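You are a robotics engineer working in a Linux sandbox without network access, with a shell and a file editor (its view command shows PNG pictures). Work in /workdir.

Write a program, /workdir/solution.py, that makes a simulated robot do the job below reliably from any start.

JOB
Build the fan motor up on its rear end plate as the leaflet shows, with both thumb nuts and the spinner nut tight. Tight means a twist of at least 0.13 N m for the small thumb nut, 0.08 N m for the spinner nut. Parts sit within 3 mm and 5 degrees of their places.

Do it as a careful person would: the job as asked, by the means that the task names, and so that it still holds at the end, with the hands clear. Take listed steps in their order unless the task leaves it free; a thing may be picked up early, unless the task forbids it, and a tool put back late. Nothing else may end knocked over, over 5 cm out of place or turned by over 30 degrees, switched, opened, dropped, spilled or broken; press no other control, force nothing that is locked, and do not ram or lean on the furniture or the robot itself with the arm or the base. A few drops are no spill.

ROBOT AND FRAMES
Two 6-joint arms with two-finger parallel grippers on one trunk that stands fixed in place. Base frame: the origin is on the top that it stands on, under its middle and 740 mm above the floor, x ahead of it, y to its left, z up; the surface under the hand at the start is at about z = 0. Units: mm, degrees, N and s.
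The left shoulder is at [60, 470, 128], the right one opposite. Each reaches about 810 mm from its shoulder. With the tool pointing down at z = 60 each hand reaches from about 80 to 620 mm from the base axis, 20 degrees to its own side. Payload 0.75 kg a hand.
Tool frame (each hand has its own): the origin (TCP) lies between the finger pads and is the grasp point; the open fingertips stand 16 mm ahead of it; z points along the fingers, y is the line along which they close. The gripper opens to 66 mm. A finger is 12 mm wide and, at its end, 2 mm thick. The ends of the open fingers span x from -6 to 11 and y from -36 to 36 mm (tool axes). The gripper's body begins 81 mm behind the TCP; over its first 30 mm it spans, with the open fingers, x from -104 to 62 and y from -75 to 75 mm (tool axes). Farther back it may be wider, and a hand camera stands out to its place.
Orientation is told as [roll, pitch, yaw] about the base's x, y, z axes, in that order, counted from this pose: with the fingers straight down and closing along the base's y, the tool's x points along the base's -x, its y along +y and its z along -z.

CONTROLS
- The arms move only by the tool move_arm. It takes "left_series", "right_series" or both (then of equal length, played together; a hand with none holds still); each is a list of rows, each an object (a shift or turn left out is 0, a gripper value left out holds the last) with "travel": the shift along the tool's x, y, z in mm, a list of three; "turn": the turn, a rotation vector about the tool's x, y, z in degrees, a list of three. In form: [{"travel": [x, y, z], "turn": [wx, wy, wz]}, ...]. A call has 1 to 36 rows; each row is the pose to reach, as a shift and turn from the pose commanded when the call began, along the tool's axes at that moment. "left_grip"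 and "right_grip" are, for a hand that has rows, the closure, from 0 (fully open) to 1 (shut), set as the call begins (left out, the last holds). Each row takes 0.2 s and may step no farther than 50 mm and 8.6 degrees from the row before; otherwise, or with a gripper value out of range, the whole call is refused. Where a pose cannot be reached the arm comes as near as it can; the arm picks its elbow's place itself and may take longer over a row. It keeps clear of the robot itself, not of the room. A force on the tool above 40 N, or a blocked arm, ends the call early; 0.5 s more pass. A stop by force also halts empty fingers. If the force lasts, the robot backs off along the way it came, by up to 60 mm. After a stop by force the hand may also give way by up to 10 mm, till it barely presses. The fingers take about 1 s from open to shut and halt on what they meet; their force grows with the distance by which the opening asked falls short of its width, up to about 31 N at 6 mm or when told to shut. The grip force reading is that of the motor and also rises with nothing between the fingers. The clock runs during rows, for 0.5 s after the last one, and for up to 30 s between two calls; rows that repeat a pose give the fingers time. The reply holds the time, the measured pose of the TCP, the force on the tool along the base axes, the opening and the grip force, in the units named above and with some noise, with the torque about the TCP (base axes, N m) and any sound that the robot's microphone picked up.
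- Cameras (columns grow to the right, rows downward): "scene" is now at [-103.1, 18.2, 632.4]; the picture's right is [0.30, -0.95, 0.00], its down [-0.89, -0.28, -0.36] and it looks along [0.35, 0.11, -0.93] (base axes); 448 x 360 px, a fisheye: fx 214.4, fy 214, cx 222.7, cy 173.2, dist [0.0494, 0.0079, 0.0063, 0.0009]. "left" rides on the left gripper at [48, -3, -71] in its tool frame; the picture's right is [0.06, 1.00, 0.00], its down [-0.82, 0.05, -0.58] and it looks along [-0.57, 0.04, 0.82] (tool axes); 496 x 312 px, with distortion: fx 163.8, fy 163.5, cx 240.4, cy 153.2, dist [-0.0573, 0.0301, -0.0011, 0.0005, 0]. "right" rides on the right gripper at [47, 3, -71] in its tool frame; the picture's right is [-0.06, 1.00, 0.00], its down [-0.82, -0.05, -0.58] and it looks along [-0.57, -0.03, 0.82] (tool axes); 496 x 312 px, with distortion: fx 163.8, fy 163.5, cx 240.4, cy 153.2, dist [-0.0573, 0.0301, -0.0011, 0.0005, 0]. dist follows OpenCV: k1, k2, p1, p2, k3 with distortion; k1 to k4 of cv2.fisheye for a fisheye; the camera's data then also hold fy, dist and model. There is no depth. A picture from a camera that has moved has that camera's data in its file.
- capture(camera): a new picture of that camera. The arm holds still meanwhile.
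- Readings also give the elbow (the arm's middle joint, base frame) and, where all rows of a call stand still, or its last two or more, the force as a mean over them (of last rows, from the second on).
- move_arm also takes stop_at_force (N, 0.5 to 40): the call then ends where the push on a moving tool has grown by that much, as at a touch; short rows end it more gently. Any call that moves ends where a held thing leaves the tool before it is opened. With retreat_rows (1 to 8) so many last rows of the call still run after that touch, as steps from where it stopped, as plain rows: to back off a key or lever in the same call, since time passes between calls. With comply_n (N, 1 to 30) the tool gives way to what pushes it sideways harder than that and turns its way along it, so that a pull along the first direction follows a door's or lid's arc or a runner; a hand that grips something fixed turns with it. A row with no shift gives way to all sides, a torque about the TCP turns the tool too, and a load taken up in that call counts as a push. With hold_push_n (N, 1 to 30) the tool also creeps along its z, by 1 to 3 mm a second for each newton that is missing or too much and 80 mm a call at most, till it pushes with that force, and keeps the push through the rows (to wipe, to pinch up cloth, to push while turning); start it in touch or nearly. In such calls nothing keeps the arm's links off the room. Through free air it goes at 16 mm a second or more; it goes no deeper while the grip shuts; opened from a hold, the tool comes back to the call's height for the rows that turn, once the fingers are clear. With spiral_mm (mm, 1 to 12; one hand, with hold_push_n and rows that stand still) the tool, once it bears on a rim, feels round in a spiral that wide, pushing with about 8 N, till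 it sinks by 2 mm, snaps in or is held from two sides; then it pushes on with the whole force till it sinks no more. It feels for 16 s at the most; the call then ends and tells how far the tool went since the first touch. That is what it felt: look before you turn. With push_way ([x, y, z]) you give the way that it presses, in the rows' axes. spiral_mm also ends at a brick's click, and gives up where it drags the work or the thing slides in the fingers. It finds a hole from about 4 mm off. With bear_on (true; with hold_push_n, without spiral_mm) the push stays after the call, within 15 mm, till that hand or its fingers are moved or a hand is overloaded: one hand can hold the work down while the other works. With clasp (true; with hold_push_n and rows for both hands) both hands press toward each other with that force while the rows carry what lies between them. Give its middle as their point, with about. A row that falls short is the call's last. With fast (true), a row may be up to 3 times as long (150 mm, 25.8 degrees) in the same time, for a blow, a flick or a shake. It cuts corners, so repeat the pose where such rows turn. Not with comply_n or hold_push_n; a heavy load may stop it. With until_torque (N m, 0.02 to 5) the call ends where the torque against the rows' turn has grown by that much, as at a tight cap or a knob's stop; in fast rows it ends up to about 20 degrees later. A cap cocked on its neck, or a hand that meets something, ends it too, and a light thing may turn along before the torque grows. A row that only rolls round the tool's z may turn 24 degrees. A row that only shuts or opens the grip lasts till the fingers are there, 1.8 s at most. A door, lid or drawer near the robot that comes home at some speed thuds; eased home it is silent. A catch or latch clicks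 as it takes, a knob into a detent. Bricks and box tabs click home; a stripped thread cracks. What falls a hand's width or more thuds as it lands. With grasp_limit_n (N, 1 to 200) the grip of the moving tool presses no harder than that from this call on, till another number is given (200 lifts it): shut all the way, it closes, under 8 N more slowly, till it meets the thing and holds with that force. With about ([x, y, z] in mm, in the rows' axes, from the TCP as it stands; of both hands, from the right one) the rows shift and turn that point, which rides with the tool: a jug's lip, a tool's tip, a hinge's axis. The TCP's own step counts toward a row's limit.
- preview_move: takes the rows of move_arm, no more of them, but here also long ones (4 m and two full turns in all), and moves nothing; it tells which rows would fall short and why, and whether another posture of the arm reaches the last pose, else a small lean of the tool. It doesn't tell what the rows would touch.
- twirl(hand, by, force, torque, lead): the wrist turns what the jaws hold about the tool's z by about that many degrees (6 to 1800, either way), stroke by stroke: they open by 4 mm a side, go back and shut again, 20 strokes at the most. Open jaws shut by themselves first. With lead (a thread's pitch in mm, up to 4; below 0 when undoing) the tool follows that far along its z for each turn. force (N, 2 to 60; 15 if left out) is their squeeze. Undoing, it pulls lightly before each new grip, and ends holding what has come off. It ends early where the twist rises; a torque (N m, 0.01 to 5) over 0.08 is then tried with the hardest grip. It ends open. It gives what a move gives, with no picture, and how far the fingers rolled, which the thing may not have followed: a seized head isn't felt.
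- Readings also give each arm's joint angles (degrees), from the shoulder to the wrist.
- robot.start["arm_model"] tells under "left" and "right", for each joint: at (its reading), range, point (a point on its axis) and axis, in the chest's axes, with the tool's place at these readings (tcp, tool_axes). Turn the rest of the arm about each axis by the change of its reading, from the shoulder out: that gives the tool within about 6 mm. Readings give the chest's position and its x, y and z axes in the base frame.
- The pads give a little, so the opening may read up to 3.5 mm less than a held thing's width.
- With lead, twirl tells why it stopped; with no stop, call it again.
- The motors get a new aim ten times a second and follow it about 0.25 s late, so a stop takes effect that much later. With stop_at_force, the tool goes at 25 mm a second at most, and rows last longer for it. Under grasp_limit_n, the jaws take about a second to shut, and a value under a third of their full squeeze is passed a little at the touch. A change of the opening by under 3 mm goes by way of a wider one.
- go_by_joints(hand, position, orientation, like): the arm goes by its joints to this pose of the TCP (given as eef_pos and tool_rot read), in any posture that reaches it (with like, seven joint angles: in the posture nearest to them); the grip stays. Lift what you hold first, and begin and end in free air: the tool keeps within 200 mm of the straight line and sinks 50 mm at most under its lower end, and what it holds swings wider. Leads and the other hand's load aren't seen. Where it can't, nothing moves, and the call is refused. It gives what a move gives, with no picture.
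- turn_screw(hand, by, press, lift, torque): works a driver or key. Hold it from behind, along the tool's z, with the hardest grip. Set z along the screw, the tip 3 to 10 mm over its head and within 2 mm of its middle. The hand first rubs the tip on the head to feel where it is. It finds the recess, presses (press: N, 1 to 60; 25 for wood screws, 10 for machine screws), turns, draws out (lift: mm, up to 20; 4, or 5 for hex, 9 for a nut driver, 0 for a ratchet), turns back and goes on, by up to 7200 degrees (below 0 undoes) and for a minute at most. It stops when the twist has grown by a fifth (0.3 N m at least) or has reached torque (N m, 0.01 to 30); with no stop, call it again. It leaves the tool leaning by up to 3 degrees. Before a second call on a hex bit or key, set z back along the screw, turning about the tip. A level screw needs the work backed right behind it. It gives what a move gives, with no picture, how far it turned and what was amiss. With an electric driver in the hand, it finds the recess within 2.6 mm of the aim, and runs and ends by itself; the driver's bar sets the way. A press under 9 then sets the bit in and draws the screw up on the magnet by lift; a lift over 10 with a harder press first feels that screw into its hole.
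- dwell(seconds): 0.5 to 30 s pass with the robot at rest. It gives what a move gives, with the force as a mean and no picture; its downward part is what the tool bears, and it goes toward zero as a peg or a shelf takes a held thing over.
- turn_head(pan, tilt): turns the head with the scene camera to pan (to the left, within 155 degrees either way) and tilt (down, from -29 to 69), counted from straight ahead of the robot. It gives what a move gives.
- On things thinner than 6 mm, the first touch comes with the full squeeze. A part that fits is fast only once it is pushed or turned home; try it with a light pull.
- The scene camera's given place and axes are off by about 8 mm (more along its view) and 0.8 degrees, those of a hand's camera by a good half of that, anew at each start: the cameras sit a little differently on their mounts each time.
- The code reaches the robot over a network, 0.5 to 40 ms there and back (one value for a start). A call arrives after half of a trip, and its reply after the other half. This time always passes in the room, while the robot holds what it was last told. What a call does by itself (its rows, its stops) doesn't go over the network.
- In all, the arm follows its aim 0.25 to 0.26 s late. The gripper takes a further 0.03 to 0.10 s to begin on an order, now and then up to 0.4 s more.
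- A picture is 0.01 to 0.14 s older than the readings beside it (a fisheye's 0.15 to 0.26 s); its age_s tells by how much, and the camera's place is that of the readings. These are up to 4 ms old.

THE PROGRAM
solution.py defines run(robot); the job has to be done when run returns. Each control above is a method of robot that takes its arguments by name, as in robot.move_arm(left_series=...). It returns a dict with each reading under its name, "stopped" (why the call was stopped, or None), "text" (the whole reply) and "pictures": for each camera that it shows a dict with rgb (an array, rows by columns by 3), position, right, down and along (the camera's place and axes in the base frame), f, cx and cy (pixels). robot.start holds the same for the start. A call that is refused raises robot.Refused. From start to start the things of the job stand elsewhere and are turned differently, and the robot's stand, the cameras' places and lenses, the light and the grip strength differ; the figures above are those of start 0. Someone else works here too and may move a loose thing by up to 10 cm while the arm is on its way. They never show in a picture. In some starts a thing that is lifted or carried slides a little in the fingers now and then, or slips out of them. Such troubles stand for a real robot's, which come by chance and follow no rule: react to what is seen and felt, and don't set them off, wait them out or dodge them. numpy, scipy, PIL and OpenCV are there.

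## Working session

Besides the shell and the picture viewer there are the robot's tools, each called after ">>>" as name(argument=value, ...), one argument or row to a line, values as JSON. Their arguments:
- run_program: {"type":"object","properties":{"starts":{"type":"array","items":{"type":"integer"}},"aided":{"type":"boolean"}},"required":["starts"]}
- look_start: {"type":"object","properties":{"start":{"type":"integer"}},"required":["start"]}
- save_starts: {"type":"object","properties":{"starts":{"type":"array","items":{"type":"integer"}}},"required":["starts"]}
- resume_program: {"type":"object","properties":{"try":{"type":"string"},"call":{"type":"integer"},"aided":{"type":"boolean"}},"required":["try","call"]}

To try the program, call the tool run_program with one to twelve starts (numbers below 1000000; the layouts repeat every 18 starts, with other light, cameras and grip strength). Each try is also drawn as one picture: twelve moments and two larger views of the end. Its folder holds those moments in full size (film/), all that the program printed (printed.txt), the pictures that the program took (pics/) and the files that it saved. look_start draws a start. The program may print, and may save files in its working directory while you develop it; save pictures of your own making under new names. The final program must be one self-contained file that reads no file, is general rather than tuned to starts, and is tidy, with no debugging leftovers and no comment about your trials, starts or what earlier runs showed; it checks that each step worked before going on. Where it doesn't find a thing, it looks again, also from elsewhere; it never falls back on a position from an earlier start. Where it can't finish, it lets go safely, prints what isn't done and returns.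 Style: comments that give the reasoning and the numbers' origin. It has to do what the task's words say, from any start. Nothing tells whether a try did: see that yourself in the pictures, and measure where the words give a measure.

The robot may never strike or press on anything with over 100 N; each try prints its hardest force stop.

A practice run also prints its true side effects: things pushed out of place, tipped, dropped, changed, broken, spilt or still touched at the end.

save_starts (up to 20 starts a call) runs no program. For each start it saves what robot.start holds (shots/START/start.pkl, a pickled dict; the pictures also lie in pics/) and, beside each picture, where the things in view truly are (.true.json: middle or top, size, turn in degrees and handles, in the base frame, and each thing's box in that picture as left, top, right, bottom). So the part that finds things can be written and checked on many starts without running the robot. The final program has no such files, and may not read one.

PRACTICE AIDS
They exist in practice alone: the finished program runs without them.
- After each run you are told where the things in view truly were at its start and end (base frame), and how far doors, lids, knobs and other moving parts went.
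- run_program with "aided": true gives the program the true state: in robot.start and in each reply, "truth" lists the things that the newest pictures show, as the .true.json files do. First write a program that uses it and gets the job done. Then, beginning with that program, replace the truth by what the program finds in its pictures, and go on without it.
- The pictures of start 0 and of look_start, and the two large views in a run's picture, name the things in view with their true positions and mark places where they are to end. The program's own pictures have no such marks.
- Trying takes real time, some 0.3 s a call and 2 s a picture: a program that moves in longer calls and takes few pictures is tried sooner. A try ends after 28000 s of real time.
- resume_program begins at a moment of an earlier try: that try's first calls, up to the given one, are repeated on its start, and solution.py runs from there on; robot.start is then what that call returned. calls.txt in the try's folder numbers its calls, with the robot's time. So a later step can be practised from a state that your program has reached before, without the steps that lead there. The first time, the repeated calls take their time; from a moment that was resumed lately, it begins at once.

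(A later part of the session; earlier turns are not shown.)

```bash
cd /workdir && ls -la . src exp runs | head -120 && cat mk.py
```

```text
.:
total 160
drwxr-xr-x  9 agent agent  4096 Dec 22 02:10 .
drwxr-xr-x 22 root  root   4096 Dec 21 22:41 ..
-rw-r--r--  1 agent agent  5911 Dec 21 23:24 ba0.py
-rw-r--r--  1 agent agent  3033 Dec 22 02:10 dev.py
-rw-r--r--  1 agent agent  3903 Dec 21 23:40 devfit.py
-rw-r--r--  1 agent agent   144 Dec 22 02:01 ed.py
drwxr-xr-x  2 agent agent  4096 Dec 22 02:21 exp
-rw-r--r--  1 agent agent  1677 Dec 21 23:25 fit0.py
-rw-r--r--  1 agent agent  1522 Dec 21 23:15 kin.py
-rw-r--r--  1 agent agent   274 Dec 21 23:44 mk.py
drwxr-xr-x  2 agent agent  4096 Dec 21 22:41 pics
drwxr-xr-x 34 agent agent  4096 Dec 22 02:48 runs
drwxr-xr-x 20 agent agent  4096 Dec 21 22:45 shots
-rw-r--r--  1 agent agent 60892 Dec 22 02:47 solution.py
drwxr-xr-x  2 agent agent  4096 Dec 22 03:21 src
drwxr-xr-x  3 agent agent  4096 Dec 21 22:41 start0
-rw-r--r--  1 agent agent   989 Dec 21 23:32 t1.py
-rw-r--r--  1 agent agent  1813 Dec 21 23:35 t2.py
-rw-r--r--  1 agent agent   967 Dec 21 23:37 t3.py
-rw-r--r--  1 agent agent   883 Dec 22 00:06 t4.py
-rw-r--r--  1 agent agent   838 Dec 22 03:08 t5.py
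-rw-r--r--  1 agent agent  1156 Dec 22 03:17 t6.py
-rw-r--r--  1 agent agent  2473 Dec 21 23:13 tools.py
drwxr-xr-x  2 agent agent  4096 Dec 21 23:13 v

exp:
total 20572
drwxr-xr-x 2 agent agent     4096 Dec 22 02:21 .
drwxr-xr-x 9 agent agent     4096 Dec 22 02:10 ..
-rw-r--r-- 1 agent agent     3548 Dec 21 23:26 arm1.py
-rw-r--r-- 1 agent agent 20663059 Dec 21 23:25 ba1.pkl
-rw-r--r-- 1 agent agent     1150 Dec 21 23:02 base.py
-rw-r--r-- 1 agent agent    10931 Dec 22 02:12 cal0.pkl
-rw-r--r-- 1 agent agent     9587 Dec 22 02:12 cal1.pkl
-rw-r--r-- 1 agent agent     9587 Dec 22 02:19 cal10.pkl
-rw-r--r-- 1 agent agent    10115 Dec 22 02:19 cal12.pkl
-rw-r--r-- 1 agent agent     9035 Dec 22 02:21 cal13.pkl
-rw-r--r-- 1 agent agent     8795 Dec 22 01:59 cal14.pkl
-rw-r--r-- 1 agent agent    11291 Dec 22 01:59 cal16.pkl
-rw-r--r-- 1 agent agent     8243 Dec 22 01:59 cal17.pkl
-rw-r--r-- 1 agent agent    10259 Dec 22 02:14 cal2.pkl
-rw-r--r-- 1 agent agent     8939 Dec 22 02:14 cal4.pkl
-rw-r--r-- 1 agent agent     8459 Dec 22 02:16 cal6.pkl
-rw-r--r-- 1 agent agent    10115 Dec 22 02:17 cal9.pkl
-rw-r--r-- 1 agent agent    12393 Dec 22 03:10 cand0.pkl
-rw-r--r-- 1 agent agent    11820 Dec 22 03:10 cand1.pkl
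-rw-r--r-- 1 agent agent    13455 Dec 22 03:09 cand10.pkl
-rw-r--r-- 1 agent agent    12011 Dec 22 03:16 cand12.pkl
-rw-r--r-- 1 agent agent    12914 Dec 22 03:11 cand13.pkl
-rw-r--r-- 1 agent agent    12794 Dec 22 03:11 cand14.pkl
-rw-r--r-- 1 agent agent    12635 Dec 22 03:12 cand16.pkl
-rw-r--r-- 1 agent agent    12575 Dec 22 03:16 cand17.pkl
-rw-r--r-- 1 agent agent    12472 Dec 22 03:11 cand2.pkl
-rw-r--r-- 1 agent agent    12038 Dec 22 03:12 cand4.pkl
-rw-r--r-- 1 agent agent    11873 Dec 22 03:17 cand6.pkl
-rw-r--r-- 1 agent agent    12047 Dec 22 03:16 cand9.pkl
-rw-r--r-- 1 agent agent     2726 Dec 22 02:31 common.py
-rw-r--r-- 1 agent agent      453 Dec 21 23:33 err1.pkl
-rw-r--r-- 1 agent agent     3158 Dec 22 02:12 found0.pkl
-rw-r--r-- 1 agent agent     3158 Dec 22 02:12 found1.pkl
-rw-r--r-- 1 agent agent     3158 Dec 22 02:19 found10.pkl
-rw-r--r-- 1 agent agent     3158 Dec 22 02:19 found12.pkl
-rw-r--r-- 1 agent agent     3158 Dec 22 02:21 found13.pkl
-rw-r--r-- 1 agent agent     3158 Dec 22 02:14 found2.pkl
-rw-r--r-- 1 agent agent     3158 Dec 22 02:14 found4.pkl
-rw-r--r-- 1 agent agent     3158 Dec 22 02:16 found6.pkl
-rw-r--r-- 1 agent agent     3158 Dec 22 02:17 found9.pkl
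-rw-r--r-- 1 agent agent     5373 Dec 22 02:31 manip.py
-rw-r--r-- 1 agent agent     1292 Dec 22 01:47 survey.py
-rw-r--r-- 1 agent agent     3371 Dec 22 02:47 t.py

runs:
total 136
drwxr-xr-x 34 agent agent 4096 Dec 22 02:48 .
drwxr-xr-x  9 agent agent 4096 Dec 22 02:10 ..
drwxr-xr-x  3 agent agent 4096 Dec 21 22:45 002_start1
drwxr-xr-x  4 agent agent 4096 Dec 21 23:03 003_start1
drwxr-xr-x  4 agent agent 4096 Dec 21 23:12 004_start1
drwxr-xr-x  4 agent agent 4096 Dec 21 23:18 005_start1
drwxr-xr-x  4 agent agent 4096 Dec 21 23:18 005_start2
drwxr-xr-x  4 agent agent 4096 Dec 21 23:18 005_start5
drwxr-xr-x  4 agent agent 4096 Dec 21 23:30 006_start1
drwxr-xr-x  4 agent agent 4096 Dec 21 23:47 007_start1
drwxr-xr-x  4 agent agent 4096 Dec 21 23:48 008_start1
drwxr-xr-x  4 agent agent 4096 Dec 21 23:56 009_start1
drwxr-xr-x  4 agent agent 4096 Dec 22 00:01 010_start1
drwxr-xr-x  4 agent agent 4096 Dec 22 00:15 011_start1
drwxr-xr-x  4 agent agent 4096 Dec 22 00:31 012_start1
drwxr-xr-x  4 agent agent 4096 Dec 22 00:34 013_start1
drwxr-xr-x  4 agent agent 4096 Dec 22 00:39 014_start1
drwxr-xr-x  4 agent agent 4096 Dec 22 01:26 015_start1
drwxr-xr-x  4 agent agent 4096 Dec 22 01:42 016_start1
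drwxr-xr-x  4 agent agent 4096 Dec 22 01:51 017_start0
drwxr-xr-x  4 agent agent 4096 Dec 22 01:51 017_start1
drwxr-xr-x  4 agent agent 4096 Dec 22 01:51 017_start10
drwxr-xr-x  4 agent agent 4096 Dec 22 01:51 017_start12
drwxr-xr-x  4 agent agent 4096 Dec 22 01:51 017_start13
drwxr-xr-x  4 agent agent 4096 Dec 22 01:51 017_start14
drwxr-xr-x  4 agent agent 4096 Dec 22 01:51 017_start16
drwxr-xr-x  4 agent agent 4096 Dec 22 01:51 017_start17
drwxr-xr-x  4 agent agent 4096 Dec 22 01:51 017_start2
drwxr-xr-x  4 agent agent 4096 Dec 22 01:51 017_start4
drwxr-xr-x  4 agent agent 4096 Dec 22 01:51 017_start6
drwxr-xr-x  4 agent agent 4096 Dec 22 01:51 017_start9
drwxr-xr-x  4 agent agent 4096 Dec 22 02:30 018_start1
drwxr-xr-x  4 agent agent 4096 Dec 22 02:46 019_start1
drwxr-xr-x  4 agent agent 4096 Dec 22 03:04 020_start1

src:
total 120
drwxr-xr-x 2 agent agent  4096 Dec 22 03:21 .
drwxr-xr-x 9 agent agent  4096 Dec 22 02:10 ..
-rw-r--r-- 1 agent agent   307 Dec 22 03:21 a_head.py
-rw-r--r-- 1 agent agent  4475 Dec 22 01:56 b_kin.py
-rw-r--r-- 1 agent agent  4893 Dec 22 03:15 c_view.py
-rw-r--r-- 1 agent agent  7869 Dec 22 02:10 d_calib.py
-rw-r--r-- 1 agent agent  7578 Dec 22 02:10 e_shapes.py
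import sys,glob
# usage: mk.py extra.py ...  -> solution.py = src/* + extras
s=''.join(open(f).read() for f in sorted(glob.glob('/workdir/src/*.py')))
for f in sys.argv[1:]: s+='\n\n'+open(f).read()
open('/workdir/solution.py','w').write(s); compile(s,'solution.py','exec')
```

```bash
cd /workdir && wc -l src/*.py && cat src/a_head.py src/b_kin.py src/c_view.py src/d_calib.py
```

```text
   10 src/a_head.py
  115 src/b_kin.py
   97 src/c_view.py
  140 src/d_calib.py
  158 src/e_shapes.py
   90 src/f_edges.py
   95 src/g_parts.py
  155 src/h_arm.py
   37 src/i_room.py
  151 src/j_find.py
  121 src/k_bench.py
  434 src/l_job.py
   15 src/m_run.py
 1618 total
"""Builds the fan motor on its rear end plate, in the order of the leaflet."""
from dataclasses import dataclass

import cv2
import numpy as np
from scipy.optimize import least_squares
from scipy.spatial import ConvexHull, KDTree
from scipy.spatial.transform import Rotation

UP = np.array([0.0, 0.0, 1.0])


# ---------------------------------------------------------------- kinematics

DOWN = np.diag([-1.0, 1.0, -1.0])       # tool axes at orientation [0, 0, 0]
# Link lengths, from robot.start["arm_model"].
UPPER_ARM = np.array([59.55, 0.0, 300.0])
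FOREARM = 300.0
HAND = 200.0
TIP = np.array([3.3, 0.45, 16.0])       # the middle between the fingertips, in the tool frame
FULL_OPENING = 66.0
SIGN = {"left": 1, "right": -1}


def turn(vector):
    """Rotation matrix of a rotation vector in degrees."""
    return Rotation.from_rotvec(vector, degrees=True).as_matrix()


def turn_between(a, b):
    """Rotation vector in degrees (outer frame) that takes the axes a to b."""
    return Rotation.from_matrix(b @ a.T).as_rotvec(degrees=True)


def about_y(angle):
    c, s = np.cos(np.radians(angle)), np.sin(np.radians(angle))
    return np.array([[c, 0, s], [0, 1, 0], [-s, 0, c]])


def about_z(angle):
    c, s = np.cos(np.radians(angle)), np.sin(np.radians(angle))
    return np.array([[c, -s, 0], [s, c, 0], [0, 0, 1]])


def tool_axes(yaw, pitch=0.0, roll=0.0):
    return Rotation.from_euler("xyz", [roll, pitch, yaw], degrees=True).as_matrix() @ DOWN


def wrap(angle, period=360.0):
    return (angle + period / 2) % period - period / 2


def shoulder(side):
    return np.array([60.0, 470.0 * SIGN[side], 128.0])


def forward(side, q):
    """Tool position and axes for six joint angles."""
    s = SIGN[side]
    axes = about_z(-s * q[0]) @ about_y(q[1])
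    elbow = shoulder(side) + axes @ UPPER_ARM
    axes = axes @ about_y(q[2])
    wrist = elbow + axes[:, 2] * FOREARM
    axes = axes @ about_z(-s * q[3]) @ about_y(q[4]) @ about_z(-s * q[5])
    return wrist + axes[:, 2] * HAND, axes


def inverse(side, position, axes):
    """Joint angles, elbow up. Beyond its reach the arm comes out straight."""
    s = SIGN[side]
    wrist = position - axes[:, 2] * HAND - shoulder(side)
    span, upper = np.linalg.norm(wrist), np.linalg.norm(UPPER_ARM)
    crank = np.arctan2(UPPER_ARM[0], UPPER_ARM[2])
    lift = np.arccos(np.clip((upper**2 + span**2 - FOREARM**2) / (2 * upper * span), -1, 1))
    bend = np.arccos(np.clip((span**2 - upper**2 - FOREARM**2) / (2 * upper * FOREARM), -1, 1))
    swing, q1, q2 = np.degrees([np.arctan2(wrist[1], wrist[0]),
                                np.arctan2(np.hypot(*wrist[:2]), wrist[2]) - lift - crank,
                                bend + crank])
    m = (about_z(swing) @ about_y(q1 + q2)).T @ axes
    q3, q4, q5 = np.degrees([np.arctan2(m[1, 2], m[0, 2]), np.arccos(m[2, 2]),
                             np.arctan2(m[2, 1], -m[2, 0])])
    return np.array([-s * swing, q1, q2, -s * q3, q4, -s * q5])


def gravity(side, q):
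    """How much of its full gravity load each joint bears (about 1 when stretched out)."""
    upper = np.sin(np.radians(q[1] + 11.2))
    fore = np.sin(np.radians(q[1] + q[2]))
    hand = about_y(q[1] + q[2]) @ about_z(-SIGN[side] * q[3]) @ about_y(q[4])[:, 2]
    return np.array([0, 0.75 * upper + 0.55 * fore + 0.2 * hand[0], fore + 0.35 * hand[0],
                     SIGN[side] * hand[1] * np.cos(np.radians(q[1] + q[2] - 90)), hand[0], 0])


# Where the hand cameras sit in the tool frame, by the data beside their pictures.
MOUNT = {"left": (np.array([47.7, -2.6, -71.8]), turn([-28.07, -26.47, 83.63])),
         "right": (np.array([47.3, 2.9, -71.5]), turn([-26.86, -28.53, 90.21]))}


class Errors:
    """How one arm truly stands, given its readings: offset and sag of each joint, seat of the camera."""

    SPREAD = np.array([0.8, 0.6, 0.7, 2.5, 2.5, 2.5, 0.3, 0.6, 0.4, 0.4, 3.5, 3.5, 3.5, 0.3, 0.3, 0.3])

    def __init__(self, side, values=None):
        self.side = side
        self.values = np.zeros(len(self.SPREAD)) if values is None else values

    def joint_error(self, q):
        return self.values[:6] + np.r_[0, self.values[6:10], 0] * gravity(self.side, q)

    def tool(self, q):
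        return forward(self.side, q + self.joint_error(q))

    def mount(self):
        position, axes = MOUNT[self.side]
        return position + self.values[10:13], turn(self.values[13:16]) @ axes

    def camera(self, q):
        (position, axes), (offset, turned) = self.tool(q), self.mount()
        return position + axes @ offset, axes @ turned

    def joints(self, position, axes):
        """The readings at which the tool truly has this pose."""
        true = inverse(self.side, position, axes)
        return true - self.joint_error(true - self.joint_error(true))


# ------------------------------------------------------------------ pictures

# The two edges of a finger that bound it in its hand's picture, each from the tip to 35 mm above it,
# counted from the middle of the fingertip's pad.
NEAR_EDGE = np.array([[4.95, 0.8, 0.0], [11.7, 17.06, -35.1]])
FAR_EDGE = np.array([[-5.0, 0.0, 0.0], [-17.85, 3.6, -35.1]])


def finger_outline(side, opening):
    """Points round one finger, in the tool frame, as its hand's camera sees it."""
    bulge = np.linspace(NEAR_EDGE[1] + [2, 60, 0], NEAR_EDGE[1] + [0.5, -1, 0], 8)
    near = np.linspace(NEAR_EDGE.mean(0), NEAR_EDGE[0], 4)
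    far = np.linspace(FAR_EDGE[0], FAR_EDGE[0] + 2.3 * (FAR_EDGE[1] - FAR_EDGE[0]), 12)
    return (np.vstack([bulge, near, NEAR_EDGE[0] * [1, 0, 1], far]) + [0, opening / 2, 0]) * [1, side, 1] + TIP


class View:
    """A picture of a hand camera, with the joint readings and the opening at that moment."""

    def __init__(self, picture, errors, q, opening):
        self.picture, self.rgb = picture, picture["rgb"]
        self.matrix = np.array([[picture["f"], 0, picture["cx"]], [0, picture["fy"], picture["cy"]], [0, 0, 1.0]])
        self.dist = np.array(picture["dist"], float)
        self.side, self.q, self.opening = errors.side, q, opening
        self._free = self._table = self._tensor = None
        self.place(errors)

    def place(self, errors):
        self.position, self.axes = errors.camera(self.q)
        self.tool_position, self.tool_axes = errors.tool(self.q)
        self._free = None

    def pixels(self, local):
        """Pixels of points in the camera's frame; those far out of view come to lie off the picture."""
        depth = np.maximum(local[..., 2], 1e-3)
        x, y = np.clip(local[..., 0] / depth, -2, 2), np.clip(local[..., 1] / depth, -2, 2)
        k1, k2, p1, p2 = self.dist[:4]
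        r = x * x + y * y
        gain = 1 + k1 * r + k2 * r * r
        u = x * gain + 2 * p1 * x * y + p2 * (r + 2 * x * x)
        v = y * gain + 2 * p2 * x * y + p1 * (r + 2 * y * y)
        return np.stack([u * self.matrix[0, 0] + self.matrix[0, 2], v * self.matrix[1, 1] + self.matrix[1, 2]], -1)

    def project(self, points):
        return self.pixels((points - self.position) @ self.axes)

    def local_rays(self, pixels):
        flat = cv2.undistortPoints(np.float64(pixels).reshape(-1, 1, 2), self.matrix, self.dist).reshape(-1, 2)
        rays = np.c_[flat, np.ones(len(flat))]
        return rays / np.linalg.norm(rays, axis=1, keepdims=True)

    def on_level(self, pixels, height):
        rays = self.local_rays(pixels) @ self.axes.T
        return self.position + rays * ((height - self.position[2]) / rays[:, 2])[:, None]

    def free(self):
        """Mask of the picture's part that the fingers leave free."""
        if self._free is None:
            mask = np.full(self.rgb.shape[:2], 255, np.uint8)
            for side in (-1, 1):
                outline = self.project(self.tool_position + finger_outline(side, self.opening) @ self.tool_axes.T)
                corner = [mask.shape[1] * (side + 1) / 2, mask.shape[0]]
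                cv2.fillPoly(mask, [np.int32(np.round(np.vstack([outline, corner])))], 0)
            self._free = cv2.erode(mask, np.ones((5, 5), np.uint8), borderValue=0)
        return self._free

    def shows(self, points):
        ahead = (points - self.position) @ self.axes[:, 2] > 10
        return ahead & (sample(self.free(), self.project(points), cv2.INTER_NEAREST) > 0)

    def table_colour(self):
        """The table's colour in this picture, which tells the light and the camera's cast."""
        if self._table is None:
            spots = np.array([(x, y, 0.0) for x in range(40, 460, 10) for y in range(-280, 540, 10)])
            order = np.argsort(np.linalg.norm(spots - self.position, axis=1) + 1e4 * ~self.shows(spots))
            self._table = np.median(sample(self.rgb, self.project(spots[order[:500]])), axis=0)
        return self._table

    def tensor(self):
        """Colour gradient products (xx, xy, yy): an edge shows in them whichever side is brighter."""
        if self._tensor is None:
            image = cv2.GaussianBlur(np.float32(self.rgb), (0, 0), 0.6)
            gx = cv2.Scharr(image, -1, 1, 0, scale=1 / 32)
            gy = cv2.Scharr(image, -1, 0, 1, scale=1 / 32)
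            self._tensor = np.dstack([(gx * gx).mean(2), (gx * gy).mean(2), (gy * gy).mean(2)])
        return self._tensor


def sample(image, pixels, how=cv2.INTER_LINEAR):
    """The image at an array of pixels (last axis: column, row); zero off the picture."""
    flat = np.float32(pixels).reshape(-1, 2)
    padded = np.zeros((len(flat) // 1024 + 1, 1024, 2), np.float32)
    padded.reshape(-1, 2)[:len(flat)] = flat
    values = cv2.remap(image, padded, None, how).reshape(-1, *image.shape[2:])
    return values[:len(flat)].reshape(*pixels.shape[:-1], *image.shape[2:])


# --------------------------------------------------------------- calibration

def feature_tracks(views):
    """Spots seen in three or more views. Each is a list of (number of the view, ray in its camera)."""
    sift = cv2.SIFT_create(contrastThreshold=0.015, enable_precise_upscale=True)
    rays, descriptors = [], []
    for view in views:
        keys, found = sift.detectAndCompute(cv2.cvtColor(view.rgb, cv2.COLOR_RGB2GRAY), view.free())
        small = [i for i, key in enumerate(keys) if key.size < 8]     # large ones shift with the perspective
        rays.append(view.local_rays([keys[i].pt for i in small]) if len(small) > 1 else None)
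        descriptors.append(found[small] if len(small) > 1 else None)
    parent = {}

    def root(node):
        while parent.setdefault(node, node) != node:
            node = parent[node]
        return node

    for i, one in enumerate(views):
        for j, other in enumerate(views[:i]):
            if rays[i] is None or rays[j] is None:
                continue
            pairs = np.array([(best.queryIdx, best.trainIdx)
                              for best, second in cv2.BFMatcher().knnMatch(descriptors[i], descriptors[j], k=2)
                              if best.distance < 0.7 * second.distance]).reshape(-1, 2).astype(int)
            a, b = rays[i][pairs[:, 0]], rays[j][pairs[:, 1]]
            # Two rays of one spot lie in a plane with the baseline, to within the readings' error.
            normal = np.cross(a @ one.axes.T, one.position - other.position)
            near = abs((normal * (b @ other.axes.T)).sum(1)) < 0.15 * np.linalg.norm(normal, axis=1)
            if near.sum() < 10:
                continue
            a, b, pairs = a[near], b[near], pairs[near]
            _, good = cv2.findEssentialMat(a[:, :2] / a[:, 2:], b[:, :2] / b[:, 2:], np.eye(3), cv2.RANSAC, 0.999, 0.004)
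            if good is not None and good.sum() >= 9:
                for x, y in pairs[good[:, 0] > 0]:
                    parent[root((i, x))] = root((j, y))
    groups = {}
    for node in list(parent):
        groups.setdefault(root(node), []).append(node)
    return [[(i, rays[i][k]) for i, k in g] for g in groups.values() if len(g) >= 3 and len(dict(g)) == len(g)]


def triangulate(origins, rays, spots, weights):
    """The point nearest to the rays of each spot."""
    across = (np.eye(3) - rays[:, :, None] * rays[:, None, :]) * weights[:, None, None]
    terms = np.concatenate([across.reshape(-1, 9), np.einsum("nij,nj->ni", across, origins)], axis=1)
    sums = np.stack([np.bincount(spots, column) for column in terms.T], axis=1)
    return np.linalg.solve(sums[:, :9].reshape(-1, 3, 3) + 1e-12 * np.eye(3), sums[:, 9:, None])[..., 0]


def finger_shift(views, errors):
    """How far the open fingers show from where they should, in the tool frame."""
    # In the median of many pictures the fingers stay and the background is gone.
    median = np.uint8(np.median([view.rgb for view in views], axis=0))
    view = View({**views[0].picture, "rgb": median}, errors, views[0].q, FULL_OPENING)
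    view.position, view.axes = errors.mount()
    outline = np.vstack([line(a + 0.1 * (b - a), a + 0.85 * (b - a), 1.0)
                         for a, b in (NEAR_EDGE, FAR_EDGE, (FAR_EDGE[0], NEAR_EDGE[0] * [1, 0, 1]))])
    outline[:, 1] += FULL_OPENING / 2
    outline = np.vstack([outline, outline * [1, -1, 1, 1, -1, 1]])
    points, tangents = outline[:, :3] + TIP, outline[:, 3:]
    normals = edge_pixels(view, points, tangents)[1]
    level, deep = np.arange(-2, 2.1, 0.5), np.arange(-8, 8.1, 0.5)
    shifts = np.array([(x, y, z) for x in level for y in level for z in deep])
    shift = shifts[edge_strength(view, view.project(points + shifts[:, None]), normals).sum(1).argmax()]
    for _ in range(4):
        pixels = view.project(points + shift)
        distance, strength = nearest_edges(view, pixels, normals, 1.0)
        slope = ((view.project(points + shift + 0.01 * np.eye(3)[:, None]) - pixels) * normals).sum(2).T / 0.01
        weight = np.sqrt(strength / (1 + (distance / 0.4)**2))
        shift = shift + np.linalg.lstsq(slope * weight[:, None], distance * weight, rcond=None)[0]
    return shift


class Calibration:
    """Finds both arms' errors from views with open fingers, by making the views agree on where spots are."""

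    def __init__(self, views, errors):
        self.views, self.errors = views, errors
        self.tracks = feature_tracks(views)
        self.levels = [np.nan] * len(self.tracks)
        self.expected, self.spread = np.zeros((2, len(Errors.SPREAD))), np.tile(Errors.SPREAD, (2, 1))
        self.adjust(8, 8, 4, 2, 1, 0.6)
        # The spots tell poorly how high a camera sits on its hand; the fingers in its picture tell it well.
        for row, (side, each) in enumerate(errors.items()):
            each.values[12] -= finger_shift([view for view in views if view.side == side], each)[2]
            self.expected[row, 12], self.spread[row, 12] = each.values[12], 0.05
        self.adjust(2, 0.6)

    def add_landmarks(self, things):
        """Parts that stand on the table are spots whose height is known."""
        for thing in things:
            top, track = thing.kind.rings[0], []
            for view in nearest_views(self.views, thing, 12):
                seen, share = fit(thing, [view], [2, 2, 0, 0, 0, 0], reaches=(1.5, 1, 1))
                ray = (seen.at(z=top) - view.position) @ view.axes
                if share > 0.45:
                    track.append((self.views.index(view), ray / np.linalg.norm(ray)))
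            if len(track) >= 4:
                self.tracks.append(track)
                self.levels.append(min(thing.kind.feet, key=lambda foot: abs(foot - thing.position[2])) + top)
        self.adjust(2, 1, 0.5, 0.4)

    def adjust(self, *tolerances):
        """One round for each tolerance (pixels); rays that miss by more count less."""
        seen_in = np.array([number for track in self.tracks for number, _ in track])
        local = np.array([ray for track in self.tracks for _, ray in track])
        spots = np.repeat(np.arange(len(self.tracks)), [len(track) for track in self.tracks])
        levels, spread = np.array(self.levels), self.spread.ravel()

        def misfit(values):
            trial = {side: Errors(side, v) for side, v in zip(self.errors, np.split(values, 2))}
            poses = [trial[view.side].camera(view.q) for view in self.views]
            origins = np.array([p for p, _ in poses])[seen_in]
            rays = np.einsum("nij,nj->ni", np.array([a for _, a in poses])[seen_in], local)
            points = triangulate(origins, rays, spots, weights)
            ways = points[spots] - origins
            ranges = np.linalg.norm(ways, axis=1)
            return np.cross(rays, ways) / ranges[:, None] * self.views[0].matrix[0, 0], ranges, points

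        def residuals(values):
            off, _, points = misfit(values)
            return np.r_[(off * np.sqrt(trust)[:, None]).ravel() / tolerance, (values - self.expected.ravel()) / spread,
                         np.arcsinh((points[:, 2] - levels)[~np.isnan(levels)] / tolerance)]

        values = np.concatenate([each.values for each in self.errors.values()])
        weights = np.ones(len(spots))
        for tolerance in tolerances:
            off, ranges, _ = misfit(values)
            trust = 1 / (1 + (off**2).sum(1) / tolerance**2)
            weights = trust * (200 / np.maximum(ranges, 100))**2
            values = least_squares(residuals, values, x_scale=spread, max_nfev=2).x
        for each, found in zip(self.errors.values(), np.split(values, 2)):
            each.values = found
        for view in self.views:
            view.place(self.errors[view.side])
        off, _, points = misfit(values)
        self.points = points[np.bincount(spots, np.linalg.norm(off, axis=1) > 0.8) == 0]
```

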